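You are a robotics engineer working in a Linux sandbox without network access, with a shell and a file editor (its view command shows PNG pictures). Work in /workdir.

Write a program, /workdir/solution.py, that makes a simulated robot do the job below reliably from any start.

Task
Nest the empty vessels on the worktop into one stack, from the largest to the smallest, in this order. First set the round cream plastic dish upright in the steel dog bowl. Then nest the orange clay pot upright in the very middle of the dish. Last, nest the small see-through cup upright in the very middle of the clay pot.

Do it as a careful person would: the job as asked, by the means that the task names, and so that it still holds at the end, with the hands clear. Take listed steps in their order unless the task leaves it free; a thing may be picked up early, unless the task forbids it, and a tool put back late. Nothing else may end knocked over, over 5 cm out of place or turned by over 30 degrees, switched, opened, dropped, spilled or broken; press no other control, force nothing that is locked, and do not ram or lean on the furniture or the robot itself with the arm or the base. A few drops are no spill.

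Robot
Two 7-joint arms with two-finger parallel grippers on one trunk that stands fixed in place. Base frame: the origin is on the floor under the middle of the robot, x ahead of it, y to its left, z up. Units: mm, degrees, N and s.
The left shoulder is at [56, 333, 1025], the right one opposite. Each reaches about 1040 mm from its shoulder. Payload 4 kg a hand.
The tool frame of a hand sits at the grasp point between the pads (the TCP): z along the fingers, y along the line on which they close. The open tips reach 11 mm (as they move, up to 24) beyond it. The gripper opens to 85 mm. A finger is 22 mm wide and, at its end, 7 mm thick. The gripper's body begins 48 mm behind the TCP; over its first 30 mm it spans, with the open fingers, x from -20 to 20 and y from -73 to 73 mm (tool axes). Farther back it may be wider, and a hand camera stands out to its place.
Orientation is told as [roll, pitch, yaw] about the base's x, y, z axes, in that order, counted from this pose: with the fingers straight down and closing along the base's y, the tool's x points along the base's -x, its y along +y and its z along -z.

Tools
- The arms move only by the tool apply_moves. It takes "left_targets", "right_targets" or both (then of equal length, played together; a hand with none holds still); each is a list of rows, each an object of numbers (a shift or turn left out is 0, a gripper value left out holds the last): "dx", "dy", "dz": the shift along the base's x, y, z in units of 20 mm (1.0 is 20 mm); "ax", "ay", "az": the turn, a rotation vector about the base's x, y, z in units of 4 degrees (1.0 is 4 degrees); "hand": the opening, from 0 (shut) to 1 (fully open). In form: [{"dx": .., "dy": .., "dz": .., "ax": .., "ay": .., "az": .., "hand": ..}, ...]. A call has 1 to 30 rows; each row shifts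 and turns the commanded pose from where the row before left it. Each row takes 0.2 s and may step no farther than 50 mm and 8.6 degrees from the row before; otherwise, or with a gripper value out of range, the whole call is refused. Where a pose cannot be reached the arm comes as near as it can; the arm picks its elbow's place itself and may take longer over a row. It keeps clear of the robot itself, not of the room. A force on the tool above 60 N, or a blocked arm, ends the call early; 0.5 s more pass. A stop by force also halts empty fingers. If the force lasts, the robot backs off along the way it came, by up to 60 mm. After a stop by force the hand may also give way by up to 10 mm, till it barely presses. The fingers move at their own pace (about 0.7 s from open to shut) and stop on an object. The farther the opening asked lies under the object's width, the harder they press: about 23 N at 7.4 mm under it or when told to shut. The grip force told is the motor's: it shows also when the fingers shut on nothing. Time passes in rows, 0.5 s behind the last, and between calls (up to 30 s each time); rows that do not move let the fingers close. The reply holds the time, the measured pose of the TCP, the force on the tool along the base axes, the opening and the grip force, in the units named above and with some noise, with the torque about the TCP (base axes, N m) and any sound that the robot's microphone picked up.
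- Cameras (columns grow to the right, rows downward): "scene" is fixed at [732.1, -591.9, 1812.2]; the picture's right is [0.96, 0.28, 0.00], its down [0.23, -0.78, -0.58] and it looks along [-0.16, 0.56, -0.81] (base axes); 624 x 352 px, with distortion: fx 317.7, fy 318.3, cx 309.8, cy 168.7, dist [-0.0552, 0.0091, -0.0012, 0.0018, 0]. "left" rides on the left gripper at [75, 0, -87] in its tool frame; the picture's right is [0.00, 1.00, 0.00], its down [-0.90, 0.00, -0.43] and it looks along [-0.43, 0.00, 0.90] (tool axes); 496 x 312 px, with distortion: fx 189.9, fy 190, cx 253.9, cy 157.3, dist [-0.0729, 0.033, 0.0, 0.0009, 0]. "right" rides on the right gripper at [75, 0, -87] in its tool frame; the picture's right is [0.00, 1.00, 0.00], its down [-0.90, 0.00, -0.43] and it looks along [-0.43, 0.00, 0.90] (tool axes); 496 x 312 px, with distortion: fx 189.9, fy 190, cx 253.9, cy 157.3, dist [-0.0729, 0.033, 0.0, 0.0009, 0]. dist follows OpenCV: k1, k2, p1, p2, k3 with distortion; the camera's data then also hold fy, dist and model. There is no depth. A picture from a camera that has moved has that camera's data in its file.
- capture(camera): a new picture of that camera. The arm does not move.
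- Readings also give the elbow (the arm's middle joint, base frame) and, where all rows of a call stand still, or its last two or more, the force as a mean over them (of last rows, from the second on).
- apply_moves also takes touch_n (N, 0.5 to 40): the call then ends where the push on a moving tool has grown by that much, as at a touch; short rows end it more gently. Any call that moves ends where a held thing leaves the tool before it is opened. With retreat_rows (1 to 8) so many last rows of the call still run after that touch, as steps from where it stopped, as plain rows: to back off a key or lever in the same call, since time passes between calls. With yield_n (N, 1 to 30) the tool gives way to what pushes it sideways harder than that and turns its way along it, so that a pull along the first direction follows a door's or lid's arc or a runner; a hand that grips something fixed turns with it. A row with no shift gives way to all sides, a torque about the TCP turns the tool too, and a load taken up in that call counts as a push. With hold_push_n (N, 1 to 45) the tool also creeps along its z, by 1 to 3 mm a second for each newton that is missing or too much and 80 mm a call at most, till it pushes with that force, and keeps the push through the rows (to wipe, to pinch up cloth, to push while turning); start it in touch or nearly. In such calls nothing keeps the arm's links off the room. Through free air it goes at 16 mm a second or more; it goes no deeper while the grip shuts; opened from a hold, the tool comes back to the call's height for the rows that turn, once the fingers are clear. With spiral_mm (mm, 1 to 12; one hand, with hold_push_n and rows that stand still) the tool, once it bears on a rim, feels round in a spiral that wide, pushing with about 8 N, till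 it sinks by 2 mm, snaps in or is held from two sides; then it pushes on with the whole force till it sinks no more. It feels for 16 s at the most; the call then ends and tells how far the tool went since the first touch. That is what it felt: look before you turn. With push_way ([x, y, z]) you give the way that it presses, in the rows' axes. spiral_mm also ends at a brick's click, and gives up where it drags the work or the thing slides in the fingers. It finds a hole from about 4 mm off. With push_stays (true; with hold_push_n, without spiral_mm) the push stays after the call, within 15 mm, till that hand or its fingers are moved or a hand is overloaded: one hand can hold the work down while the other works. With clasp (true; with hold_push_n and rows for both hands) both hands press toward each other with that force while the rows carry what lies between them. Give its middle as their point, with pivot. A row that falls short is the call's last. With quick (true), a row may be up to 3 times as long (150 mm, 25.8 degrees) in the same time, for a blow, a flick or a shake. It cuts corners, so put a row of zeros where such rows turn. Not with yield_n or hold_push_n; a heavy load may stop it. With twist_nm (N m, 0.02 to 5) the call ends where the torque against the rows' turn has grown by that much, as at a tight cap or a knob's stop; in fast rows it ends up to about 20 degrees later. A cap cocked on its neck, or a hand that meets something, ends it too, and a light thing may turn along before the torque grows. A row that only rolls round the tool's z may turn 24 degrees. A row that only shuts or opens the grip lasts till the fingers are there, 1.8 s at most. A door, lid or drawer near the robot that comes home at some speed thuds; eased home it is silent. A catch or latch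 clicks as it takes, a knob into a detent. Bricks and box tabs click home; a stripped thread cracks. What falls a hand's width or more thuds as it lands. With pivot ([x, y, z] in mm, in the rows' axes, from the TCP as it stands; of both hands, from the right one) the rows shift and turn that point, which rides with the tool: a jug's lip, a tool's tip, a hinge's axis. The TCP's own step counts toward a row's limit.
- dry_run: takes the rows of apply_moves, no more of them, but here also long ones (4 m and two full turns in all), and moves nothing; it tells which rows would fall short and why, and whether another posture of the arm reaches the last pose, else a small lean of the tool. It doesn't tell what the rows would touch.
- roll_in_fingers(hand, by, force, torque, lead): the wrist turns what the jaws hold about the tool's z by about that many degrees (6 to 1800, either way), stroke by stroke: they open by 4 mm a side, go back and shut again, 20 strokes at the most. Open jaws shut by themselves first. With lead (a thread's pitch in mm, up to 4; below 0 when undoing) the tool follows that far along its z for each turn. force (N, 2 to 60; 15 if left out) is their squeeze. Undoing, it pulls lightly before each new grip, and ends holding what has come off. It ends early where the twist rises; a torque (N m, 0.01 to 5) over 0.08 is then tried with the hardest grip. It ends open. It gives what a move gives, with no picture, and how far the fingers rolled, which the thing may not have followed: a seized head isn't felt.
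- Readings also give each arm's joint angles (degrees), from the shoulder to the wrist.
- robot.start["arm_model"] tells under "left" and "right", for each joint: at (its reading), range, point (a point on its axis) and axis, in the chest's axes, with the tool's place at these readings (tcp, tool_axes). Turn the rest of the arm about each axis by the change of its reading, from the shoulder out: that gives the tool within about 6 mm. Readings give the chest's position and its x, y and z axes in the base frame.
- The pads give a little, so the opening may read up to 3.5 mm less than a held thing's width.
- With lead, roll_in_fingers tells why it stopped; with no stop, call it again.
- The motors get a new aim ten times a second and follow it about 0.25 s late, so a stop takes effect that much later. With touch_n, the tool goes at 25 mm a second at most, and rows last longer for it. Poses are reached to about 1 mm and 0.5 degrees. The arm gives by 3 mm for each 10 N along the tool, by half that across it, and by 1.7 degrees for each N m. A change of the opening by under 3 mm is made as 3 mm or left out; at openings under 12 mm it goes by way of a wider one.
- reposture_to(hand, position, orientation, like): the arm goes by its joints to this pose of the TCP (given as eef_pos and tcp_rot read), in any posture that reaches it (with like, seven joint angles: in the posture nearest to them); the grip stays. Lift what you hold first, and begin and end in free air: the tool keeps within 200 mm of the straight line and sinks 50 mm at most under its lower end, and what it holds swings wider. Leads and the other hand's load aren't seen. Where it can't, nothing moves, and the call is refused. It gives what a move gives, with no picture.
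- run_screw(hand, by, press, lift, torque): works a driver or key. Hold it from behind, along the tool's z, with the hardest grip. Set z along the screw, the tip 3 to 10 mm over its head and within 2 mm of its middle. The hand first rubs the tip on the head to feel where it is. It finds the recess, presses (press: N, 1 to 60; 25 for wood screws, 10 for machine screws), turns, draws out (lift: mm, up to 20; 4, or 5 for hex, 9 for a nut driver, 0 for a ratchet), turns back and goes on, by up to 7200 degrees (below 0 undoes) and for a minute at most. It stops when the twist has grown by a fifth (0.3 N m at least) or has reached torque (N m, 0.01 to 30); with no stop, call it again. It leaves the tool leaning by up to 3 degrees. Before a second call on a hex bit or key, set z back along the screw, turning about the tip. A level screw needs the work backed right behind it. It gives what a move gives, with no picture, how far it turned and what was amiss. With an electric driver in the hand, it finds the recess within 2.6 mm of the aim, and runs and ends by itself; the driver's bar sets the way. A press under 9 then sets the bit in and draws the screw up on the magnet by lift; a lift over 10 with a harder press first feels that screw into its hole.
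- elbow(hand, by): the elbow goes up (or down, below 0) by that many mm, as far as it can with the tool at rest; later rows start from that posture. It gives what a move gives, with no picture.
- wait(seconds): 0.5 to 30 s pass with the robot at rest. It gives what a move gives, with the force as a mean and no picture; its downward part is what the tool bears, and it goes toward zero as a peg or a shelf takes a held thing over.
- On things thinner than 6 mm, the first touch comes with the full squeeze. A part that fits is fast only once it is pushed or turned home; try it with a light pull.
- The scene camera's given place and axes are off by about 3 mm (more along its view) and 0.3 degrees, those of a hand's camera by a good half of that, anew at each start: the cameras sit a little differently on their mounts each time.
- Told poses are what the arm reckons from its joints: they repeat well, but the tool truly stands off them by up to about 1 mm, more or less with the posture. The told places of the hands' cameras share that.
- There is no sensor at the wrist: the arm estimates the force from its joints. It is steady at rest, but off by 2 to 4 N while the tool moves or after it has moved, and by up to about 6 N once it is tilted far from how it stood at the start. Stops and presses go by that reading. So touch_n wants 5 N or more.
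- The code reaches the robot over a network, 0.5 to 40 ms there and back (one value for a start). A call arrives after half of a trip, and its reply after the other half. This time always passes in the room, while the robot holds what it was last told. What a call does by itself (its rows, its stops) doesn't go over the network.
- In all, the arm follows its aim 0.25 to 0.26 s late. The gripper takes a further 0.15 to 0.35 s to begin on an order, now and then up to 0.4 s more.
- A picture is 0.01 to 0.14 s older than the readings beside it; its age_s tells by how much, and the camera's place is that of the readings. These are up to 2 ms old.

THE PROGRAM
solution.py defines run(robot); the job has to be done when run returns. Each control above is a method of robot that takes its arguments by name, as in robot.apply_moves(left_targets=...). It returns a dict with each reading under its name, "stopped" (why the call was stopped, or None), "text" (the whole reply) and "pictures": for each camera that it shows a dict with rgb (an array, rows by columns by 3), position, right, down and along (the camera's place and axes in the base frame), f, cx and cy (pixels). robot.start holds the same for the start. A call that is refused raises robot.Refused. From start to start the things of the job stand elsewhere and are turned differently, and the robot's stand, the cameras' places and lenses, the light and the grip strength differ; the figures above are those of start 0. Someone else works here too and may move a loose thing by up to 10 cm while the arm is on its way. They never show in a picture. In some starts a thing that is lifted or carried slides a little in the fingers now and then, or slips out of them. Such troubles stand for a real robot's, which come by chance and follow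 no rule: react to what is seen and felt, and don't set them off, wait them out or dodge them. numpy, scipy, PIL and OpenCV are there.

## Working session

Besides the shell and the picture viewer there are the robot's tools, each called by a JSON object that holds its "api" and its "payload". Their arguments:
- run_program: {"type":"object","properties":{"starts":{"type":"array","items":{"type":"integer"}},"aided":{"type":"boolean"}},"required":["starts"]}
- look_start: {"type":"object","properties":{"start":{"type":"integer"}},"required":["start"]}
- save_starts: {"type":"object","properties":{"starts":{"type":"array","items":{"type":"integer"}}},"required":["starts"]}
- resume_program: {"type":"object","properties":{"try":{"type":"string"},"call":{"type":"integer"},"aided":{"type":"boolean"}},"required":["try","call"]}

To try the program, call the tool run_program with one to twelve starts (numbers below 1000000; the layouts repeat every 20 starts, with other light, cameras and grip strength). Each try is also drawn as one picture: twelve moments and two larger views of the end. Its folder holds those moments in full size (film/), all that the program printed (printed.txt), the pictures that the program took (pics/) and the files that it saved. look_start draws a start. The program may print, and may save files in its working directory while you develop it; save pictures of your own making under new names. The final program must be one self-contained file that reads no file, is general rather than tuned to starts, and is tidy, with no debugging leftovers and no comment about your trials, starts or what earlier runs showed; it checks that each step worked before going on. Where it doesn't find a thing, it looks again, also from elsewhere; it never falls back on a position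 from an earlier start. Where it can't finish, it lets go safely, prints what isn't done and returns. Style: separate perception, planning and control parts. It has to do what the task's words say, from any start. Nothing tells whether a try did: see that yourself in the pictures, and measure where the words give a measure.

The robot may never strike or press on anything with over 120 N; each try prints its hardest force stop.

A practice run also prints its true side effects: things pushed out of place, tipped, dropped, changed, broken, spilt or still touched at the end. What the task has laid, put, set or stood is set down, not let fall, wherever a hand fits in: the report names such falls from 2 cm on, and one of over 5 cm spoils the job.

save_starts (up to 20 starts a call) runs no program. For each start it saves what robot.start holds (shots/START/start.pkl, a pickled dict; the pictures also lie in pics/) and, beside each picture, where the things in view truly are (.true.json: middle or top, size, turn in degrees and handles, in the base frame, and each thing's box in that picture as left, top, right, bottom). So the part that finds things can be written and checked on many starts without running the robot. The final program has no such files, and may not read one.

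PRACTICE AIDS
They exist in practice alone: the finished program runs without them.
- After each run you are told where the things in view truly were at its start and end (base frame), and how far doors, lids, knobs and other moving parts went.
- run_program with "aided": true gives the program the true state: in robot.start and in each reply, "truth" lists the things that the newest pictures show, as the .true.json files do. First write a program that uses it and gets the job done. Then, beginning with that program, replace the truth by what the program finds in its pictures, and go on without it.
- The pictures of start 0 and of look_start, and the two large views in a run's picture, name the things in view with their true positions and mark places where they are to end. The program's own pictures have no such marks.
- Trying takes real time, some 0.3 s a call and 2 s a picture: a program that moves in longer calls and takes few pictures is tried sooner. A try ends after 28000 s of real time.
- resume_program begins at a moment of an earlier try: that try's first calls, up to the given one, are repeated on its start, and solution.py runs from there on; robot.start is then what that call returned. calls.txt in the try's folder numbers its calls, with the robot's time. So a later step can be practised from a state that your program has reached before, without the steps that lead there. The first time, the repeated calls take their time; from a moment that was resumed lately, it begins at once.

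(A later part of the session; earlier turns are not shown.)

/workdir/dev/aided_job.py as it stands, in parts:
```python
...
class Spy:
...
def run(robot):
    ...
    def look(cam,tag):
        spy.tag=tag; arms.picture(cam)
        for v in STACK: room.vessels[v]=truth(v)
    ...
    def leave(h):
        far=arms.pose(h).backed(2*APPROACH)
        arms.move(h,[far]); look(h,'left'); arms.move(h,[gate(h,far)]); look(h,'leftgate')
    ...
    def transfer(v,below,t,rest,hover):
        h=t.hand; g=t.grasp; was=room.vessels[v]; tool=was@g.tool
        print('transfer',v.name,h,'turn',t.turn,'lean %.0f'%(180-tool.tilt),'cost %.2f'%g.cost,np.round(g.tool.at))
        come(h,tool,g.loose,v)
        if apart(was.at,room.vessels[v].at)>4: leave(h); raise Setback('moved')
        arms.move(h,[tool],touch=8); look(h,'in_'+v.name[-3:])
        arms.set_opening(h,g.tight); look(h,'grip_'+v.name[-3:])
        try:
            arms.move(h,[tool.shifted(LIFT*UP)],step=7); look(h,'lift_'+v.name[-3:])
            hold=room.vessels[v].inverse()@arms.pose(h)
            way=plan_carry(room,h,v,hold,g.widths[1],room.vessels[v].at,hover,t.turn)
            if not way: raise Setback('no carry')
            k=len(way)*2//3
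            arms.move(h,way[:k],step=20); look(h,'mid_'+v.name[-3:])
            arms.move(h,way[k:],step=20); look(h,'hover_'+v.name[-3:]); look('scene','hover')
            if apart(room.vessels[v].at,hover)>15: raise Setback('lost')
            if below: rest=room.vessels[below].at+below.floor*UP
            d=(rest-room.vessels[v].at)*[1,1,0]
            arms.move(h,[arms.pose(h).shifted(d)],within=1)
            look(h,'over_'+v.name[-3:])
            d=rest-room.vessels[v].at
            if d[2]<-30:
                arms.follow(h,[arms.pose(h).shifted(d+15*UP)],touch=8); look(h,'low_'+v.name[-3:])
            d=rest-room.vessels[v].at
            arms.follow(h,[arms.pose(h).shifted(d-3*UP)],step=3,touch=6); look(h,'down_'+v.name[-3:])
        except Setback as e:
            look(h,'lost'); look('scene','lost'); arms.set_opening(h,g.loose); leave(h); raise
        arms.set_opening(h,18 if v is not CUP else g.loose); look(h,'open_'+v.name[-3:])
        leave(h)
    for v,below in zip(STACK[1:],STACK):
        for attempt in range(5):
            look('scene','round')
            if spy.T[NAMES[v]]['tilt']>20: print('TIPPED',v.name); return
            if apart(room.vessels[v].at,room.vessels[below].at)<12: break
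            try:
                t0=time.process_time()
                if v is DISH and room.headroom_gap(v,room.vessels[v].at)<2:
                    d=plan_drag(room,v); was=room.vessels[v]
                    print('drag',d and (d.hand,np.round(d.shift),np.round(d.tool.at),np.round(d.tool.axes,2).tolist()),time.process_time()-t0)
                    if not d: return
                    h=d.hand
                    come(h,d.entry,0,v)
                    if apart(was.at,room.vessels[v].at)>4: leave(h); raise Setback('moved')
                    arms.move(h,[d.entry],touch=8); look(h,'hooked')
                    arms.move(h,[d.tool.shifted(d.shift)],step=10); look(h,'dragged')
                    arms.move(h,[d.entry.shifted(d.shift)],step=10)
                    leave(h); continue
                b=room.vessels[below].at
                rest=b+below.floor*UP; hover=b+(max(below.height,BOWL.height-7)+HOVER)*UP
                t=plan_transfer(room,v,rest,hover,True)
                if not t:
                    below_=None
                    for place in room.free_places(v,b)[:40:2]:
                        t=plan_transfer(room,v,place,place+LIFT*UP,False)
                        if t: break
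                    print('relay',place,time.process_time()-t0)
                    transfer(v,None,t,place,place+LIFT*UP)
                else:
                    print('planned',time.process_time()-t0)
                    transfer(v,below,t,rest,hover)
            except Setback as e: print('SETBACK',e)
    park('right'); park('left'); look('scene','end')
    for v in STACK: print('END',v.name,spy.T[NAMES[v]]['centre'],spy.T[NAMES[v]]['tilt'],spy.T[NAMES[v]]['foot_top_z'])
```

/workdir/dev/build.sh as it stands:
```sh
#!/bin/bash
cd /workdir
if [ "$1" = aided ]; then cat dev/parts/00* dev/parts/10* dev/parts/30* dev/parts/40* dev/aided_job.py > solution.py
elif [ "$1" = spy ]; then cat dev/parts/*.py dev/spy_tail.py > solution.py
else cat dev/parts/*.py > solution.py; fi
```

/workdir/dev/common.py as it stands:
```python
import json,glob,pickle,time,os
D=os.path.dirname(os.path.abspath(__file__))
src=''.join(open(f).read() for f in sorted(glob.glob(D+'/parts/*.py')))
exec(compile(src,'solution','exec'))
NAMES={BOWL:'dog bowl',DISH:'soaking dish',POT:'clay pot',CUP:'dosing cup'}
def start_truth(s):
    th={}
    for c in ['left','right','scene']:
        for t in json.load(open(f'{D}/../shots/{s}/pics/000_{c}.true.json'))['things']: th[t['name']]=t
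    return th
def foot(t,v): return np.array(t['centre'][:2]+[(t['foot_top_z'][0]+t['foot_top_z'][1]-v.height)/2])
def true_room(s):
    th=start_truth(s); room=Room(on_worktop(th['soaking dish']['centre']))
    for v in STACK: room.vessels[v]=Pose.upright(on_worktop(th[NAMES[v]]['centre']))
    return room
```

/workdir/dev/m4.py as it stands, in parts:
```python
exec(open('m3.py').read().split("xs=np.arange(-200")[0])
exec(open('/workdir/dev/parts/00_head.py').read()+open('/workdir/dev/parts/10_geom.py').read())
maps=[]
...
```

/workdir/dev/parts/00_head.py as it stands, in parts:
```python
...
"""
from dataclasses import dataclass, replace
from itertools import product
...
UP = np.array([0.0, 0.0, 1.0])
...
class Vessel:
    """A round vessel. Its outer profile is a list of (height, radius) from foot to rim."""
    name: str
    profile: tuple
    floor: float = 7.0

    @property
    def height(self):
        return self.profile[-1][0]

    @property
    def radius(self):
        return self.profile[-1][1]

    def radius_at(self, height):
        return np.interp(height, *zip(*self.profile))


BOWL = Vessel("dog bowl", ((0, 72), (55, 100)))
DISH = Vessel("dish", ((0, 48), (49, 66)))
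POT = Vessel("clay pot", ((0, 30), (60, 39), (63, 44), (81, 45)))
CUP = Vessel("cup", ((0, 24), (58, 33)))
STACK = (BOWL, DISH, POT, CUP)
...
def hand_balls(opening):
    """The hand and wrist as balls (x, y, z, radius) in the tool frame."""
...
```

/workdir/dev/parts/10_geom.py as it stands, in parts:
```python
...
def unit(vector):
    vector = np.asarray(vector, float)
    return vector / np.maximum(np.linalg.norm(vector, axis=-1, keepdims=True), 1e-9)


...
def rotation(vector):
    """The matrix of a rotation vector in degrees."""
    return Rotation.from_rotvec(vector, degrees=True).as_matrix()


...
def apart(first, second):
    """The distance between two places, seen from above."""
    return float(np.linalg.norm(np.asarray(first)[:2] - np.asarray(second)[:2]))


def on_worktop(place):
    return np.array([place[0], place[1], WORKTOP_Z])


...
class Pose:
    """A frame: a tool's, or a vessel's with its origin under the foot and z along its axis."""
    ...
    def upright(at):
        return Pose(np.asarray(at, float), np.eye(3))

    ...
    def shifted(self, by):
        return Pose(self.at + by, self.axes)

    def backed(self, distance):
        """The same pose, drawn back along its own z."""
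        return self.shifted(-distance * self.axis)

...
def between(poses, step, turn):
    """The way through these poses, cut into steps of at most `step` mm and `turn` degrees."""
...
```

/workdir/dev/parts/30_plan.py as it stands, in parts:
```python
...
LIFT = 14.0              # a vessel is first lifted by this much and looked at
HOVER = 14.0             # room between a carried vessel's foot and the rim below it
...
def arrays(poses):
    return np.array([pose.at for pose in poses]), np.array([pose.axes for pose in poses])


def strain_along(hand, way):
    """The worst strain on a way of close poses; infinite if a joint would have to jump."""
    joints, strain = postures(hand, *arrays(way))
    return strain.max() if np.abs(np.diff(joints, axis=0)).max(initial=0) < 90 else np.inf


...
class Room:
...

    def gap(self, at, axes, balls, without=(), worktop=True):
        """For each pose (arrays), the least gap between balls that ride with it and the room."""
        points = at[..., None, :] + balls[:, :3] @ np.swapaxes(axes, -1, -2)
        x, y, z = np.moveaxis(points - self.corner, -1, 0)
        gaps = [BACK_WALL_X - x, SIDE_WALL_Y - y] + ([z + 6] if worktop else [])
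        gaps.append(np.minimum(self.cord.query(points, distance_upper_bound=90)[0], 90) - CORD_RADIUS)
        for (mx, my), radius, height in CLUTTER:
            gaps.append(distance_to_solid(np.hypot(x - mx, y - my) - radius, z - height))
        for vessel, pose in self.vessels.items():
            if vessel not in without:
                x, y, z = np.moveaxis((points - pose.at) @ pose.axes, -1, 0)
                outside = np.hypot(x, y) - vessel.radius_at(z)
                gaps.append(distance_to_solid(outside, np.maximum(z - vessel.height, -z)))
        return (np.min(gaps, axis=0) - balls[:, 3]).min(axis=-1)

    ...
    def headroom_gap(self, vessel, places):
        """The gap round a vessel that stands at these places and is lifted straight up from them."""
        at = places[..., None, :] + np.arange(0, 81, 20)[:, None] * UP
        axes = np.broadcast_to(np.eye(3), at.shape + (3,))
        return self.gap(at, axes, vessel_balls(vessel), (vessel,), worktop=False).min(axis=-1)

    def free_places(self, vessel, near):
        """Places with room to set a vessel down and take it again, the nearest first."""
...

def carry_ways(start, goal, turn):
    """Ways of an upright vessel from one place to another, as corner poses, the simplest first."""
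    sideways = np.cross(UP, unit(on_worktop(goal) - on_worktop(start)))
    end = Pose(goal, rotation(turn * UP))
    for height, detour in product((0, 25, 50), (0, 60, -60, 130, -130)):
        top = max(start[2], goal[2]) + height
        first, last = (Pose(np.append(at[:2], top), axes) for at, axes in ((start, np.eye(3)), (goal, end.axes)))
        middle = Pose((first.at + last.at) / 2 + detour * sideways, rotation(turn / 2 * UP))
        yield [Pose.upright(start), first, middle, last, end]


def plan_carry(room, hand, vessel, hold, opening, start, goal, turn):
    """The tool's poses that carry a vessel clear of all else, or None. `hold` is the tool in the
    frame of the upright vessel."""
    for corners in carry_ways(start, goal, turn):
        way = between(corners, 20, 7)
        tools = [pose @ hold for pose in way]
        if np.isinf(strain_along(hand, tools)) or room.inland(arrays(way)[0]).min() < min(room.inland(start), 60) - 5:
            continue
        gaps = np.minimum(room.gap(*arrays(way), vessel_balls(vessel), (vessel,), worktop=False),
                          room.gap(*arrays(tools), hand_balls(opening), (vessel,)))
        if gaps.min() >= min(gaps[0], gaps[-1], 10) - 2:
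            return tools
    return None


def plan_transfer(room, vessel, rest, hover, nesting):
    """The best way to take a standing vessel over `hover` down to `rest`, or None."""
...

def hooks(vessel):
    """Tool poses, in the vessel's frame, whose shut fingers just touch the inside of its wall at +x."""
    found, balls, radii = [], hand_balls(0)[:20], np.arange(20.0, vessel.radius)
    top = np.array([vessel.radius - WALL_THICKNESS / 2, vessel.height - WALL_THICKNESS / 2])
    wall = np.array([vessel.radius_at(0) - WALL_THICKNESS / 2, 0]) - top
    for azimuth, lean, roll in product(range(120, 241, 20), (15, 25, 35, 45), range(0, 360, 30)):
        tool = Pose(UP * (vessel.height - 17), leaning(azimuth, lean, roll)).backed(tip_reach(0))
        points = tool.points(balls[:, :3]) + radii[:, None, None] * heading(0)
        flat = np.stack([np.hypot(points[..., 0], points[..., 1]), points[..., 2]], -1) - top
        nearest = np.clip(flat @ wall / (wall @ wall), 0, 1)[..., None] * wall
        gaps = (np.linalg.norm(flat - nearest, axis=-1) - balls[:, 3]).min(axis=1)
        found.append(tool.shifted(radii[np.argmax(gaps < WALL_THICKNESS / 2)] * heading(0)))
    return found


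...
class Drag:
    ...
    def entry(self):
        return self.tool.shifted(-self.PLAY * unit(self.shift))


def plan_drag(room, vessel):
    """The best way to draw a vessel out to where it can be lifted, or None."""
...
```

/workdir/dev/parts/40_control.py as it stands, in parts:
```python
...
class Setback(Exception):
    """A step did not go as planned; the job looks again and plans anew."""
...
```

```bash
cd /workdir && cut -c1-170 runs/009_start0/printed.txt | sed -n 1,140p
```

```text
  t7.9 repo r [219.5, -630.1, 1170.0] F [1.7, -0.7, 0.7] w 85.2 J [-58, -2, 5, 86, 0, 88, 0]  
  t15.9 repo l [386.4, 284.2, 1230.3] F [1.1, -0.7, -0.1] w 85.2 J [-6, -2, -13, 74, 0, 99, 1]  
drag ('left', array([ -65., -113.,    0.]), array([776., 243., 959.]), [[-0.13, 0.93, 0.35], [0.78, -0.13, 0.61], [0.61, 0.35, -0.71]]) 3.6894720339999996
  t26.9 repo l [544.0, 308.8, 1140.1] F [1.3, 2.0, 0.6] w 85.2 J [29, 17, -1, 85, 46, 81, -128]  
  t28.8 appl l [544.0, 309.3, 1139.8] F [0.3, 1.2, 0.4] w 0.0 J [29, 17, -1, 86, 46, 80, -128]  
  t31.2 appl l [748.7, 195.4, 1022.5] F [0.8, -0.7, 1.4] w 0.0 J [30, 57, 2, 36, 44, 87, -121]  
  t32.2 appl l [764.4, 222.2, 992.0] F [1.2, 0.1, 1.1] w 0.0 J [27, 57, 2, 40, 43, 82, -122]  
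  t34.6 appl l [780.6, 250.1, 958.9] F [1.0, -1.2, 2.5] w 0.0 J [24, 59, 3, 43, 43, 76, -123]  
  t38.0 appl l [712.1, 128.8, 958.2] F [3.0, 0.7, 1.4] w 0.0 J [36, 59, 2, 43, 44, 85, -132]  
      * soaking dish [735, 168, 935] tilt 1 yaw -90.0 [909.0, 962.0]
  t38.8 appl l [714.9, 137.4, 958.7] F [4.1, -0.1, 1.4] w 0.0 J [36, 59, 2, 44, 44, 84, -131]  
      * soaking dish [736, 170, 934] tilt 0 yaw -90.0 [910.0, 959.0]
  t40.2 appl l [683.6, 82.8, 1022.1] F [1.4, 0.8, 0.8] w 0.0 J [41, 59, 2, 31, 42, 97, -127]  
  t42.8 appl l [495.9, 240.7, 1140.6] F [1.9, 0.5, 1.4] w 0.0 J [41, 17, 1, 86, 44, 88, -136]  
planned 0.23625188799999997
transfer dish right turn 0.0 lean 23 cost 0.11 [-36. -55.  56.]
  t50.6 repo l [386.7, 283.7, 1230.3] F [1.5, 0.4, 0.7] w 0.0 J [12, -2, 4, 75, 0, 99, 0]  
  t55.5 repo r [513.6, -16.4, 1139.5] F [-0.7, -2.4, 1.3] w 85.2 J [36, 16, -1, 75, 4, 66, -69]  
  t57.2 appl r [513.6, -16.7, 1139.5] F [-1.0, -2.7, 1.2] w 26.0 J [36, 16, -1, 75, 4, 66, -69]  
  t59.4 appl r [668.2, 98.5, 1049.8] F [0.5, -0.5, 0.7] w 26.0 J [36, 47, 0, 38, 3, 72, -69]  
  t60.4 appl r [685.5, 105.7, 1006.9] F [0.6, -1.4, 1.1] w 26.0 J [36, 51, 1, 39, 3, 67, -69]  
  t62.8 appl r [699.5, 115.6, 966.8] F [-0.2, -0.7, 4.0] w 26.0 J [36, 55, 1, 38, 3, 64, -69]  
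  t64.2 appl r [699.5, 115.6, 966.4] F [0.5, -0.9, 2.7] w 5.6 J [36, 55, 1, 38, 3, 65, -69]  
      * soaking dish [739, 169, 937] tilt 2 yaw -94.0 [909.0, 965.0]
  t65.2 appl r [700.1, 114.4, 980.5] F [-0.4, 0.7, -3.3] w 5.6 J [36, 55, 1, 36, 3, 67, -68]  
      * soaking dish [740, 168, 951] tilt 3 yaw -94.0 [923.0, 979.0]
  t69.6 appl r [646.5, -163.7, 1033.7] F [-0.3, 0.1, 1.1] w 5.6 J [10, 27, -4, 79, -6, 52, -43]  
      * soaking dish [687, -110, 1003] tilt 3 yaw -94.0 [974.0, 1031.0]
  t72.4 appl r [614.4, -333.6, 1032.3] F [1.2, 0.2, 0.7] w 5.6 J [-12, 22, -6, 87, -14, 53, -19]  
      * soaking dish [655, -280, 1001] tilt 2 yaw -95.0 [973.0, 1029.0]
  t73.2 appl r [612.8, -332.6, 1032.2] F [1.1, -0.8, 0.9] w 5.6 J [-12, 21, -6, 87, -14, 53, -19]  
      * soaking dish [653, -279, 1001] tilt 2 yaw -94.0 [973.0, 1029.0]
  t75.6 appl r [613.6, -331.7, 987.8] F [0.6, -0.8, 1.9] w 5.6 J [-12, 24, -6, 92, -15, 46, -17]  
      * soaking dish [654, -278, 956] tilt 2 yaw -94.0 [928.0, 984.0]
  t77.3 appl r [613.9, -333.2, 971.5] F [1.4, 0.0, 3.3] w 5.6 J [-12, 25, -6, 94, -15, 43, -16]  
      * soaking dish [654, -280, 940] tilt 3 yaw -94.0 [912.0, 968.0]
  t78.7 appl r [613.8, -333.2, 970.3] F [0.3, -0.1, 2.4] w 17.6 J [-12, 25, -6, 94, -15, 43, -16]  
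      * soaking dish [654, -281, 938] tilt 0 yaw -95.0 [914.0, 963.0]
  t80.1 appl r [582.5, -349.9, 1053.4] F [2.0, -0.3, -1.2] w 18.0 J [-15, 17, -6, 90, -15, 56, -16]  
  t81.3 appl r [582.4, -350.2, 1140.6] F [0.8, -1.1, 0.6] w 18.0 J [-14, 15, -5, 76, -13, 71, -20]  
planned 0.20833910200000005
transfer clay pot right turn 0.0 lean 12 cost 0.11 [-42.   5.  89.]
  t85.2 repo r [347.7, 63.9, 1139.7] F [0.4, -1.6, 1.2] w 18.0 J [49, 16, -2, 71, -5, 82, 28]  
  t86.5 appl r [347.8, 63.8, 1139.8] F [0.5, -1.6, 1.1] w 26.0 J [49, 16, -2, 71, -5, 82, 28]  
  t88.3 appl r [455.6, 193.4, 1086.4] F [-1.2, -2.5, 0.4] w 26.0 J [50, 44, -2, 36, -4, 90, 27]  
  t89.5 appl r [457.3, 202.2, 1043.6] F [-0.8, -1.2, -0.2] w 26.0 J [50, 44, -2, 43, -4, 82, 27]  
  t91.9 appl r [459.2, 211.2, 998.6] F [-0.2, -0.9, 2.1] w 26.0 J [50, 46, -2, 47, -4, 77, 27]  
  t93.5 appl r [459.2, 211.2, 999.6] F [-1.0, -0.8, 2.5] w 4.0 J [50, 46, -2, 47, -4, 77, 27]  
      * clay pot [498, 202, 950] tilt 0 yaw 55.0 [910.0, 991.0]
  t94.5 appl r [459.1, 211.7, 1011.5] F [0.0, 0.5, -3.4] w 3.6 J [50, 45, -2, 46, -4, 78, 27]  
      * clay pot [498, 203, 962] tilt 1 yaw 56.0 [921.0, 1003.0]
  t99.1 appl r [555.2, -87.4, 1068.2] F [0.4, 0.0, -0.4] w 4.0 J [19, 28, -2, 66, -10, 79, 58]  
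      * clay pot [594, -94, 1019] tilt 4 yaw 55.0 [974.0, 1064.0]
  t101.9 appl r [614.8, -273.7, 1065.8] F [1.4, -1.2, -0.4] w 4.0 J [-1, 33, 0, 59, -12, 86, 80]  
      * clay pot [653, -280, 1017] tilt 4 yaw 55.0 [972.0, 1062.0]
  t102.7 appl r [615.8, -274.5, 1066.3] F [-0.3, -0.5, -1.5] w 4.0 J [-1, 33, 0, 59, -12, 86, 80]  
  t104.9 appl r [614.7, -274.5, 1026.0] F [0.4, -0.5, 1.4] w 4.0 J [-1, 33, 0, 66, -12, 79, 81]  
      * clay pot [653, -281, 977] tilt 4 yaw 55.0 [932.0, 1022.0]
  t106.9 appl r [615.7, -274.5, 1009.1] F [0.0, 0.2, 3.4] w 4.0 J [-1, 34, 0, 68, -12, 76, 82]  
      * clay pot [654, -281, 960] tilt 4 yaw 55.0 [916.0, 1005.0]
  t108.1 appl r [615.5, -275.0, 1007.4] F [0.0, 0.2, 1.5] w 18.0 J [-1, 34, 0, 68, -12, 76, 82]  
      * clay pot [655, -280, 958] tilt 0 yaw 59.0 [918.0, 999.0]
  t109.5 appl r [610.9, -292.8, 1095.6] F [-0.1, -0.8, -1.6] w 18.0 J [-3, 32, 0, 55, -12, 91, 80]  
  t110.9 appl r [504.4, -288.4, 1139.9] F [1.3, -0.9, 1.8] w 18.0 J [-4, 16, -1, 72, -12, 90, 80]  
planned 0.04140028600000001
transfer cup right turn 0.0 lean 6 cost 0.09 [-2. -1. 65.]
  t115.7 repo r [451.7, -83.6, 1140.1] F [0.3, -0.7, 0.3] w 18.0 J [30, 16, -3, 70, 0, 88, 4]  
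  t116.8 appl r [451.7, -83.6, 1140.1] F [0.2, -0.5, 0.1] w 12.8 J [30, 16, -3, 70, 0, 88, 4]  
  t118.8 appl r [608.3, 15.0, 1064.7] F [-1.4, -1.8, -0.3] w 12.8 J [32, 47, -2, 32, 1, 95, 3]  
  t119.8 appl r [613.4, 17.5, 1020.7] F [0.2, -0.5, 0.8] w 12.8 J [31, 47, -2, 40, 1, 87, 4]  
      * dosing cup [625, 26, 939] tilt 0 yaw -47.0 [910.0, 968.0]
      * dosing cup [634, 31, 939] tilt 0 yaw -47.0 [910.0, 968.0]
  t121.0 appl r [606.0, 12.2, 1110.6] F [-0.8, -0.1, -0.4] w 12.8 J [32, 50, -1, 17, 1, 107, 4]  
      * dosing cup [696, 67, 939] tilt 0 yaw -45.0 [910.0, 968.0]
  t123.1 appl r [450.5, -83.2, 1139.0] F [0.6, -0.6, -0.7] w 12.8 J [31, 16, -1, 71, 0, 87, 4]  
SETBACK moved
relay [ 818. -248.  910.] 0.48086321799999965
transfer cup right turn -15.0 lean 18 cost 0.81 [-7. -3. 64.]
  t125.1 repo r [505.5, -52.5, 1139.9] F [-0.2, -3.0, 1.9] w 12.8 J [34, 16, 1, 73, 3, 73, -10]  
  t126.0 appl r [505.4, -52.7, 1140.1] F [0.0, -3.1, 2.1] w 12.8 J [34, 16, 1, 73, 3, 73, -10]  
  t128.0 appl r [664.5, 52.8, 1060.0] F [0.9, -2.2, 0.7] w 12.8 J [34, 48, 1, 34, 2, 81, -9]  
  t129.0 appl r [676.3, 58.6, 1016.1] F [1.0, -1.2, 1.9] w 12.8 J [34, 50, 1, 38, 2, 74, -9]  
  t131.4 appl r [689.4, 63.7, 974.4] F [2.0, -1.3, 2.0] w 12.8 J [33, 52, 1, 40, 2, 70, -9]  
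  t132.9 appl r [689.4, 63.8, 974.4] F [1.7, -1.0, 2.4] w 38.0 J [33, 52, 1, 40, 2, 70, -9]  
  t133.9 appl r [689.1, 63.5, 989.3] F [-1.3, -0.2, -2.5] w 38.0 J [33, 52, 1, 38, 2, 72, -9]  
      * dosing cup [695, 66, 954] tilt 0 yaw -44.0 [925.0, 984.0]
  t137.5 appl r [770.9, -145.0, 988.6] F [-0.9, -1.3, -0.9] w 38.0 J [15, 50, 1, 41, -1, 70, 0]  
      * dosing cup [777, -144, 954] tilt 1 yaw -54.0 [924.0, 983.0]
  t139.5 appl r [812.0, -248.7, 987.7] F [-0.6, 0.0, 1.1] w 38.0 J [6, 56, 1, 31, -3, 76, 4]  
      * dosing cup [818, -248, 953] tilt 0 yaw -59.0 [923.0, 982.0]
  t140.3 appl r [811.9, -248.5, 987.7] F [-1.0, 0.0, 1.1] w 38.0 J [6, 56, 1, 31, -3, 76, 4]  
  t142.1 appl r [812.3, -248.6, 974.3] F [-0.2, -1.2, 5.7] w 38.4 J [6, 55, 1, 34, -3, 73, 4]  
      * dosing cup [818, -248, 939] tilt 0 yaw -59.0 [910.0, 969.0]
  t143.9 appl r [812.0, -248.7, 971.4] F [1.0, -1.3, 2.4] w 12.8 J [6, 55, 1, 35, -3, 72, 4]  
  t145.3 appl r [784.1, -254.6, 1056.8] F [0.3, -2.8, 1.6] w 12.8 J [5, 50, 1, 30, -3, 82, 4]  
  t147.6 appl r [582.6, -271.4, 1140.0] F [1.2, -0.9, 0.7] w 12.8 J [5, 16, 0, 73, -2, 73, 4]  
relay [ 818. -248.  910.] 0.33602925100000025
transfer cup right turn 0.0 lean 24 cost 1.44 [-10.   0.  63.]
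  t149.4 repo r [612.0, -270.5, 1140.5] F [-1.5, -1.1, 0.3] w 12.8 J [9, 16, 2, 75, 2, 65, -8]  
  t150.4 appl r [611.9, -270.4, 1140.4] F [-1.4, -1.3, 0.4] w 12.8 J [9, 16, 2, 75, 2, 65, -8]  
  t152.4 appl r [771.8, -247.7, 1055.4] F [-0.1, -0.5, -1.2] w 12.8 J [9, 41, 3, 50, 2, 66, -8]  
  t153.4 appl r [789.8, -248.5, 1014.4] F [0.1, -1.4, 0.8] w 12.8 J [8, 45, 2, 50, 1, 62, -7]  
  t155.8 appl r [808.1, -248.2, 973.3] F [0.0, -0.8, 2.8] w 12.8 J [8, 49, 2, 50, 1, 57, -8]  
  t157.3 appl r [808.1, -248.1, 973.6] F [0.7, -1.2, 3.0] w 37.6 J [8, 48, 2, 50, 1, 57, -8]  
      * dosing cup [813, -247, 940] tilt 2 yaw -66.0 [910.0, 970.0]
  t158.3 appl r [808.4, -247.8, 987.2] F [-0.5, -0.5, -2.0] w 37.6 J [8, 48, 2, 48, 2, 60, -7]  
      * dosing cup [814, -247, 953] tilt 1 yaw -65.0 [923.0, 983.0]
  t159.5 appl r [811.0, -248.2, 987.5] F [-1.0, -0.8, -1.0] w 37.6 J [8, 49, 2, 47, 1, 60, -7]  
      * dosing cup [816, -248, 953] tilt 1 yaw -66.0 [924.0, 983.0]
  t160.5 appl r [811.8, -249.1, 986.2] F [-0.2, -1.3, 0.6] w 37.6 J [8, 49, 2, 47, 1, 60, -7]  
      * dosing cup [817, -249, 952] tilt 1 yaw -66.0 [923.0, 982.0]
  t161.4 appl r [812.6, -247.7, 986.7] F [0.2, -0.6, 1.0] w 37.6 J [8, 49, 2, 47, 1, 60, -7]  
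      * dosing cup [818, -247, 953] tilt 1 yaw -66.0 [923.0, 983.0]
  t163.6 appl r [813.2, -248.8, 973.3] F [0.5, 0.1, 4.0] w 38.0 J [8, 50, 2, 48, 2, 58, -7] stopped in row 6 (right hand): the force on the tool changed by as much as was
      * dosing cup [819, -248, 939] tilt 1 yaw -66.0 [910.0, 969.0]
  t165.2 appl r [813.2, -248.9, 973.0] F [1.0, 0.1, 3.0] w 12.4 J [8, 50, 2, 48, 1, 58, -7]  
  t166.5 appl r [776.6, -249.3, 1055.3] F [-0.4, -0.8, 1.4] w 12.4 J [8, 42, 2, 48, 1, 66, -7]  
  t168.7 appl r [612.2, -271.5, 1140.4] F [1.7, 1.2, 1.8] w 12.4 J [8, 16, 2, 75, 2, 65, -8]  
relay [ 818. -248.  910.] 0.3456910889999998
transfer cup right turn 0.0 lean 24 cost 1.44 [-10.   0.  63.]
  t169.9 repo r [612.2, -270.2, 1139.9] F [-0.1, 0.1, 1.4] w 12.4 J [9, 16, 1, 75, 2, 65, -8]  
  t170.9 appl r [612.2, -270.4, 1140.2] F [-0.1, 0.1, 1.5] w 12.4 J [9, 16, 1, 75, 2, 65, -8]  
  t172.8 appl r [771.8, -248.2, 1055.1] F [0.6, -0.6, 1.6] w 12.4 J [9, 41, 2, 49, 2, 66, -8]  
  t173.8 appl r [789.8, -248.1, 1015.4] F [0.0, -0.2, 1.0] w 12.4 J [8, 44, 2, 50, 2, 61, -8]  
  t176.3 appl r [808.5, -247.2, 972.7] F [0.0, -2.6, 1.9] w 12.4 J [8, 49, 2, 50, 2, 57, -8]  
  t177.8 appl r [808.4, -247.2, 973.0] F [0.1, -2.9, 1.9] w 37.6 J [8, 49, 2, 50, 2, 58, -8]  
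      * dosing cup [815, -247, 940] tilt 1 yaw -67.0 [910.0, 969.0]
  t179.1 appl r [808.3, -248.3, 986.7] F [0.5, 0.0, -1.3] w 38.0 J [8, 49, 2, 47, 2, 61, -8]  
      * dosing cup [815, -248, 953] tilt 1 yaw -67.0 [924.0, 983.0]
  t180.2 appl r [809.3, -248.2, 986.8] F [-0.4, -0.6, 0.0] w 38.0 J [8, 49, 2, 47, 2, 61, -8]  
  t181.2 appl r [811.8, -248.7, 986.6] F [-0.4, -0.4, 1.2] w 38.0 J [8, 50, 2, 46, 2, 62, -8]  
      * dosing cup [818, -248, 953] tilt 1 yaw -67.0 [924.0, 983.0]
  t182.1 appl r [811.8, -248.7, 986.7] F [-0.2, -0.4, 1.3] w 38.0 J [8, 49, 2, 46, 2, 62, -8]  
  t183.9 appl r [812.2, -248.5, 972.7] F [-0.5, -0.5, 4.1] w 38.4 J [8, 50, 2, 48, 2, 59, -8]  
      * dosing cup [818, -248, 939] tilt 1 yaw -67.0 [910.0, 969.0]
  t185.8 appl r [812.1, -249.2, 969.4] F [0.3, 0.8, 1.3] w 13.2 J [8, 50, 2, 48, 2, 58, -8]  
  t187.2 appl r [775.9, -249.1, 1051.5] F [-0.1, 1.3, 0.8] w 13.2 J [8, 42, 2, 48, 2, 66, -8]  
  t189.2 appl r [610.0, -270.9, 1139.0] F [1.9, 0.6, 1.5] w 13.2 J [9, 16, 1, 76, 3, 65, -8]  
relay [ 818. -248.  910.] 0.38286016900000064
transfer cup right turn 0.0 lean 24 cost 1.44 [-10.   0.  63.]
```

View /workdir/runs/009_start0/film.png

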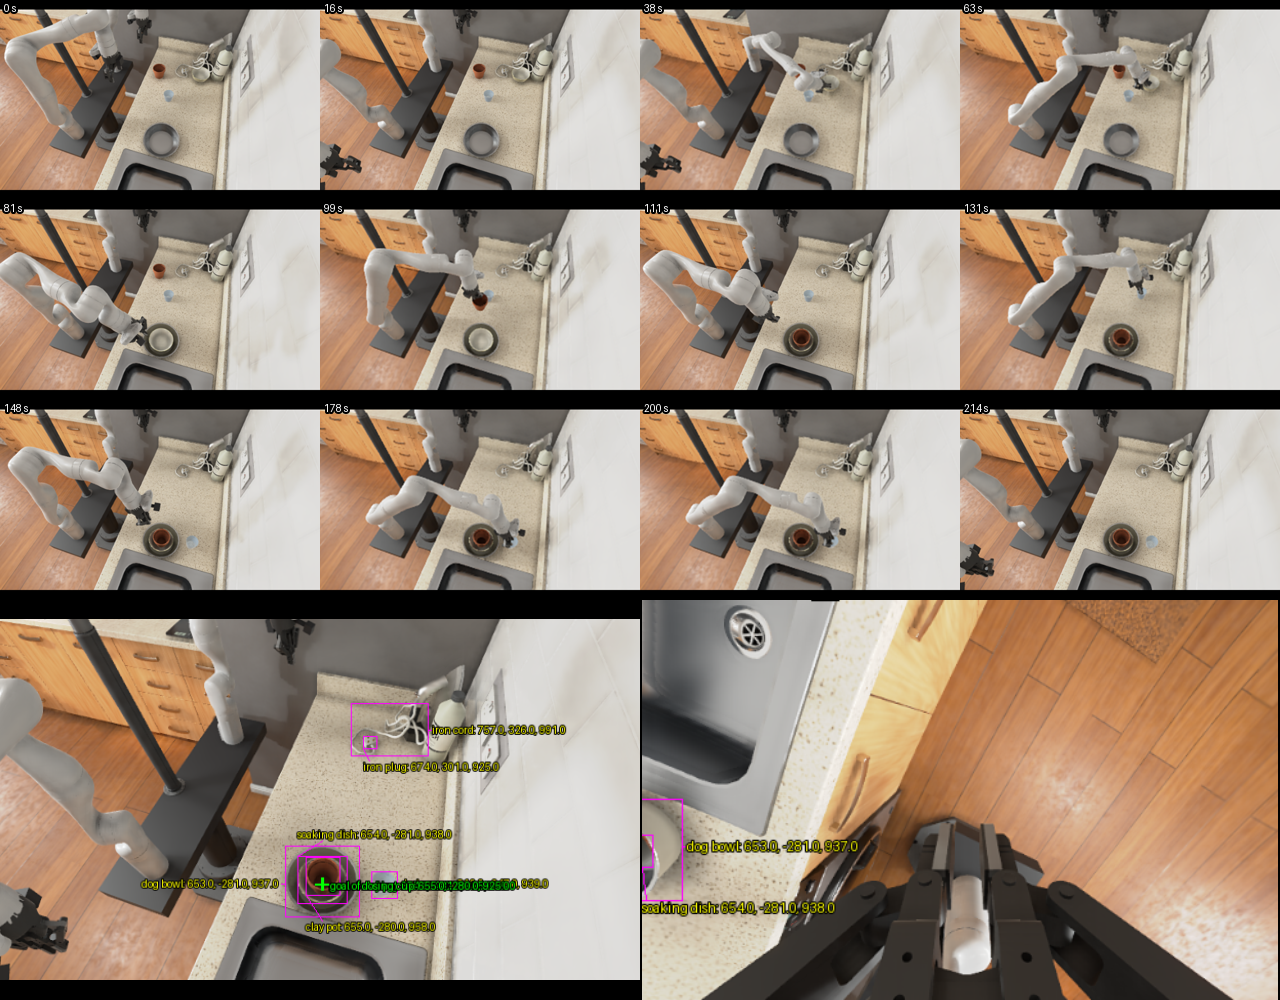

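```bash
cd /workdir
cd dev && python3 -c "
from common import *
for s in range(20):
    r=true_room(s); c=r.corner
    print(s,c[:2],{v.name[-4:]:(r.vessels[v].at-c)[:2].astype(int).tolist() for v in (BOWL,POT,CUP)})
"; ls ../runs/009_start0/ | head -80 | tr '\n' ' '
```

```text
0 [795. 275.] {'bowl': [-141, -554], ' pot': [-294, -69], 'cup': [-176, -253]}
1 [695. 225.] {'bowl': [-280, -475], ' pot': [-342, -170], 'cup': [-34, -431]}
2 [795. 275.] {'bowl': [-298, -507], ' pot': [-289, -116], 'cup': [-95, -221]}
3 [795. 275.] {'bowl': [-284, -388], ' pot': [-328, -59], 'cup': [-22, -256]}
4 [695. 275.] {'bowl': [-189, -526], ' pot': [-137, -141], 'cup': [-15, -220]}
5 [795. 225.] {'bowl': [-149, -540], ' pot': [-179, -206], 'cup': [-125, -319]}
6 [745. 275.] {'bowl': [-212, -527], ' pot': [-116, -200], 'cup': [-38, -411]}
7 [795. 225.] {'bowl': [-149, -456], ' pot': [-101, -157], 'cup': [-22, -270]}
8 [745. 225.] {'bowl': [-262, -438], ' pot': [-156, -178], 'cup': [-23, -202]}
9 [745. 225.] {'bowl': [-276, -401], ' pot': [-221, -181], 'cup': [-29, -450]}
10 [695. 275.] {'bowl': [-50, -512], ' pot': [-122, -321], 'cup': [-130, -170]}
11 [845. 325.] {'bowl': [-298, -436], ' pot': [-299, -233], 'cup': [-87, -212]}
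12 [695. 225.] {'bowl': [-272, -527], ' pot': [-128, -225], 'cup': [-28, -192]}
13 [795. 225.] {'bowl': [-236, -532], ' pot': [-331, -57], 'cup': [-109, -211]}
14 [745. 225.] {'bowl': [-322, -400], ' pot': [-345, -200], 'cup': [-168, -160]}
15 [695. 225.] {'bowl': [-159, -452], ' pot': [-195, -141], 'cup': [-18, -210]}
16 [745. 225.] {'bowl': [-170, -443], ' pot': [-347, -201], 'cup': [-107, -123]}
17 [745. 225.] {'bowl': [-72, -442], ' pot': [-286, -29], 'cup': [-224, -174]}
18 [695. 275.] {'bowl': [-294, -533], ' pot': [-256, -258], 'cup': [-104, -214]}
19 [695. 275.] {'bowl': [-65, -554], ' pot': [-347, -187], 'cup': [-32, -218]}
calls.txt film film.png pics printed.txt snap_000_scene_parked.pkl snap_001_scene_round.pkl snap_002_left_gate_ish.pkl snap_003_left_far_ish.pkl snap_004_left_near_ish.pkl snap_005_left_hooked.pkl snap_006_left_dragged.pkl snap_007_left_left.pkl snap_008_left_leftgate.pkl snap_009_scene_round.pkl snap_010_right_gate_ish.pkl snap_011_right_far_ish.pkl snap_012_right_near_ish.pkl snap_013_right_in_ish.pkl snap_014_right_grip_ish.pkl snap_015_right_lift_ish.pkl snap_016_right_mid_ish.pkl snap_017_right_hover_ish.pkl snap_018_scene_hover.pkl snap_019_right_over_ish.pkl snap_020_right_low_ish.pkl snap_021_right_down_ish.pkl snap_022_right_open_ish.pkl snap_023_right_left.pkl snap_024_right_leftgate.pkl snap_025_scene_round.pkl snap_026_scene_round.pkl snap_027_right_gate_pot.pkl snap_028_right_far_pot.pkl snap_029_right_near_pot.pkl snap_030_right_in_pot.pkl snap_031_right_grip_pot.pkl snap_032_right_lift_pot.pkl snap_033_right_mid_pot.pkl snap_034_right_hover_pot.pkl snap_035_scene_hover.pkl snap_036_right_over_pot.pkl snap_037_right_low_pot.pkl snap_038_right_down_pot.pkl snap_039_right_open_pot.pkl snap_040_right_left.pkl snap_041_right_leftgate.pkl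 snap_042_scene_round.pkl snap_043_scene_round.pkl snap_044_right_gate_cup.pkl snap_045_right_far_cup.pkl snap_046_right_near_cup.pkl snap_047_right_left.pkl snap_048_right_leftgate.pkl snap_049_scene_round.pkl snap_050_right_gate_cup.pkl snap_051_right_far_cup.pkl snap_052_right_near_cup.pkl snap_053_right_in_cup.pkl snap_054_right_grip_cup.pkl snap_055_right_lift_cup.pkl snap_056_right_mid_cup.pkl snap_057_right_hover_cup.pkl snap_058_scene_hover.pkl snap_059_right_over_cup.pkl snap_060_right_down_cup.pkl snap_061_right_open_cup.pkl snap_062_right_left.pkl snap_063_right_leftgate.pkl snap_064_scene_round.pkl snap_065_right_gate_cup.pkl snap_066_right_far_cup.pkl snap_067_right_near_cup.pkl snap_068_right_in_cup.pkl snap_069_right_grip_cup.pkl snap_070_right_lift_cup.pkl snap_071_right_mid_cup.pkl snap_072_right_hover_cup.pkl snap_073_scene_hover.pkl snap_074_right_over_cup.pkl 
```

```bash
cd /workdir && python3 - <<'EOF'
import re
p='dev/parts/00_head.py'; s=open(p).read(); s=s.replace("floor: float = 7.0","floor: float = 4.0"); open(p,'w').write(s)
p='dev/parts/30_plan.py'; s=open(p).read()
old=s[s.index("def carry_ways"):s.index("def plan_carry")]
new='''def carry_ways(start, goal, turn):
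    """Ways of an upright vessel from one place to another, as corner poses, the simplest first."""
    sideways = np.cross(UP, unit(on_worktop(goal) - on_worktop(start)))
    for height, detour, climb in product((0, 25, 50), (0, 60, -60, 130, -130), (0.0, 0.5, 1.0)):
        top = max(start[2], goal[2]) + height
        first, last = np.append(start[:2], top), np.append(goal[:2], top)
        middle = (first + last) / 2 + detour * sideways
        places = (start, first + climb * (middle - first), middle, last, goal)
        yield [Pose(at, rotation(part * turn * UP)) for at, part in zip(places, (0, climb / 2, 0.5, 1, 1))]


'''
s=s.replace(old,new)
s=s.replace('''    def gap(self, at, axes''','''    def with_vessel_at(self, vessel, place):
        """A copy of the room in which one vessel stands elsewhere."""
        room = copy(self)
        room.vessels = {**self.vessels, vessel: Pose.upright(place)}
        return room

    def gap(self, at, axes''')
s=s.replace('''def hooks(vessel):''','''def nest_places(room, below):
    """Where a vessel's foot rests in the one below it, and where it hovers over all the stack's rims."""
    stack = STACK[:STACK.index(below) + 1]
    foot = room.vessels[below].at
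    top = max(room.vessels[vessel].at[2] + vessel.height for vessel in stack)
    return foot + below.floor * UP, np.append(foot[:2], top + HOVER)


def plan_relay(room, vessel, wanted):
    """A transfer to the nearest free place that is `wanted`, and that place; or None."""
    for place in room.free_places(vessel, room.vessels[vessel].at):
        if wanted(place):
            transfer = plan_transfer(room, vessel, place, place + LIFT * UP, nesting=False)
            if transfer:
                return transfer, place
    return None


def hooks(vessel):''')
open(p,'w').write(s)
p='dev/parts/00_head.py'; s=open(p).read(); s=s.replace("from dataclasses","from copy import copy\nfrom dataclasses"); open(p,'w').write(s)
p='dev/aided_job.py'; s=open(p).read()
s=s.replace('''                    if not d: return
''','''                    if not d:
                        b=min((POT,CUP),key=lambda u:apart(room.vessels[u].at,was.at))
                        t,place=plan_relay(room,b,lambda p:apart(p,was.at)>300); print('clear',b.name,place)
                        transfer(b,None,t,place,place+LIFT*UP); continue
''')
old=s[s.index("                b=room.vessels[below].at\n"):s.index("                    print('relay'")]
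s=s.replace(old,'''                rest,hover=nest_places(room,below)
                t=plan_transfer(room,v,rest,hover,True)
                if not t:
                    t,place=plan_relay(room,v,lambda p:apart(p,room.vessels[v].at)>50 and plan_transfer(room.with_vessel_at(v,p),v,rest,hover,True))
''')
s=s.replace("for attempt in range(5)","for attempt in range(6)")
s=s.replace("if apart(was.at,room.vessels[v].at)>4: leave(h); raise Setback('moved')","look(h,'near2')\n        if apart(was.at,room.vessels[v].at)>4: leave(h); raise Setback('moved')",1)
open(p,'w').write(s)
EOF
cat > dev/tplan.py <<'EOF'
from common import *
import sys
for s in (map(int,sys.argv[1:]) if sys.argv[1:] else range(20)):
    room=true_room(s); t0=time.time(); out=f'{s}: '
    for _ in range(3):
        d=plan_drag(room,DISH)
        if d: break
        was=room.vessels[DISH]
        b=min((POT,CUP),key=lambda u:apart(room.vessels[u].at,was.at))
        t,place=plan_relay(room,b,lambda p:apart(p,was.at)>300); out+=f'clear {b.name} {(place-room.corner)[:2]} '
        room=room.with_vessel_at(b,place)
    if d:
        stops=between([d.entry.backed(90),d.entry,d.tool.shifted(d.shift),d.entry.shifted(d.shift).backed(90)],10,5)
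        g=room.gap(*arrays(stops),hand_balls(0),(DISH,)).min()
        room.vessels[DISH]=room.vessels[DISH].shifted(d.shift)
        out+=f'drag {d.hand[0]} {np.round(d.shift[:2])} lean {180-d.tool.tilt:.0f} gap {g:.0f} end {room.headroom_gap(DISH,room.vessels[DISH].at):.0f} st {strain_along(d.hand,stops):.1f} ({time.time()-t0:.1f}s)'
    else: out+='NO DRAG'
    for v,below in zip(STACK[1:],STACK):
        t0=time.time(); rest,hover=nest_places(room,below); t=plan_transfer(room,v,rest,hover,True)
        if not t:
            t,place=plan_relay(room,v,lambda p:apart(p,room.vessels[v].at)>50 and plan_transfer(room.with_vessel_at(v,p),v,rest,hover,True)); out+=f' | relay {(place-room.corner)[:2]}'
        out+=f' | {v.name[-4:]} '+(f'{t.hand[0]} lean {180-t.grasp.tool.tilt:.0f} turn {t.turn:.0f}' if t else 'NONE')+f' ({time.time()-t0:.1f}s)'
        room.vessels[v]=Pose.upright(rest)
    print(out)
EOF
cd dev && python3 tplan.py && ./build.sh aided
```

```text
0: drag l [ -65. -113.] lean 45 gap 12 end 26 st 0.4 (1.6s) | dish r lean 20 turn 0 (0.1s) |  pot r lean 12 turn 0 (0.1s) | cup r lean 6 turn 0 (0.0s)
1: drag r [ -53. -119.] lean 45 gap 15 end 26 st 0.1 (1.5s) | dish l lean 20 turn 0 (0.1s) |  pot r lean 0 turn 0 (0.1s) | cup r lean 0 turn 0 (0.0s)
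2: drag l [ -76. -105.] lean 35 gap 8 end 20 st 0.1 (1.6s) | dish l lean 20 turn 0 (0.1s) |  pot r lean 12 turn 0 (0.1s) | cup r lean 18 turn 0 (0.0s)
3: drag l [ -65. -113.] lean 45 gap 12 end 26 st 0.4 (1.6s) | dish l lean 20 turn 0 (0.1s) |  pot l lean 0 turn 0 (0.1s) | cup l lean 18 turn 0 (0.0s)
4: drag r [  94. -129.] lean 45 gap 6 end 16 st 0.4 (1.1s) | dish l lean 20 turn -15 (0.1s) |  pot r lean 12 turn 0 (0.1s) | cup r lean 18 turn 0 (0.0s)
5: drag r [  16. -149.] lean 45 gap 12 end 23 st 0.5 (1.5s) | dish r lean 23 turn 0 (0.1s) |  pot r lean 12 turn 0 (0.1s) | cup r lean 6 turn 0 (0.0s)
6: drag r [  33. -157.] lean 45 gap 12 end 26 st 0.4 (1.6s) | dish l lean 20 turn 0 (0.1s) |  pot r lean 12 turn 0 (0.1s) | cup r lean 12 turn 0 (0.0s)
7: clear clay pot [-187. -253.] drag r [ -27. -127.] lean 45 gap 13 end 27 st 0.6 (2.8s) | dish r lean 20 turn 0 (0.1s) |  pot r lean 0 turn 0 (0.1s) | cup r lean 18 turn 0 (0.0s)
8: clear cup [ -37. -313.] drag r [  16. -149.] lean 45 gap 12 end 23 st 0.0 (2.7s) | dish l lean 20 turn 0 (0.1s) |  pot r lean 12 turn 0 (0.1s) | cup r lean 12 turn 0 (0.0s)
9: drag r [ -53. -119.] lean 45 gap 15 end 26 st 0.0 (1.5s) | dish l lean 20 turn 0 (0.1s) |  pot r lean 0 turn 0 (0.1s) | cup r lean 6 turn 0 (0.0s)
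10: drag r [  16. -149.] lean 45 gap 12 end 23 st 0.1 (1.6s) | dish r lean 20 turn 0 (0.1s) |  pot r lean 0 turn 0 (0.1s) | cup r lean 6 turn 0 (0.0s)
11: drag l [ -25. -117.] lean 35 gap 6 end 17 st 0.0 (1.6s) | dish l lean 20 turn 0 (0.1s) |  pot l lean 12 turn 0 (0.1s) | cup l lean 18 turn 0 (0.0s)
12: drag r [  94. -129.] lean 45 gap 6 end 16 st 0.1 (1.0s) | dish l lean 20 turn -15 (0.1s) |  pot r lean 0 turn 0 (0.1s) | cup r lean 12 turn 45 (0.0s)
13: drag r [  33. -157.] lean 45 gap 10 end 26 st 0.2 (1.5s) | dish l lean 23 turn -15 (0.1s) |  pot r lean 12 turn 0 (0.1s) | cup r lean 12 turn 0 (0.0s)
14: drag r [ -15. -139.] lean 45 gap 14 end 28 st 0.0 (1.5s) | dish l lean 20 turn 0 (0.1s) |  pot l lean 0 turn 0 (0.1s) | cup l lean 6 turn 0 (0.0s)
15: drag l [ -60. -104.] lean 35 gap 8 end 16 st 0.0 (1.3s) | dish r lean 20 turn 0 (0.1s) |  pot r lean 0 turn 0 (0.1s) | cup r lean 12 turn 0 (0.0s)
16: drag r [  49. -152.] lean 45 gap 10 end 22 st 0.0 (1.1s) | dish r lean 23 turn 0 (0.1s) |  pot r lean 0 turn 0 (0.1s) | cup r lean 18 turn 0 (0.0s)
17: drag r [ -53. -119.] lean 45 gap 15 end 26 st 0.0 (1.6s) | dish r lean 20 turn 0 (0.1s) |  pot r lean 12 turn 0 (0.1s) | cup r lean 6 turn 0 (0.0s)
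18: drag r [  33. -157.] lean 45 gap 12 end 26 st 0.0 (1.6s) | dish l lean 20 turn 0 (0.1s) |  pot r lean 0 turn 0 (0.1s) | cup r lean 6 turn 0 (0.0s)
19: drag l [ -76. -105.] lean 45 gap 10 end 20 st 0.0 (1.6s) | dish r lean 20 turn 0 (0.1s) |  pot r lean 0 turn 0 (0.1s) | cup r lean 12 turn 0 (0.0s)
```

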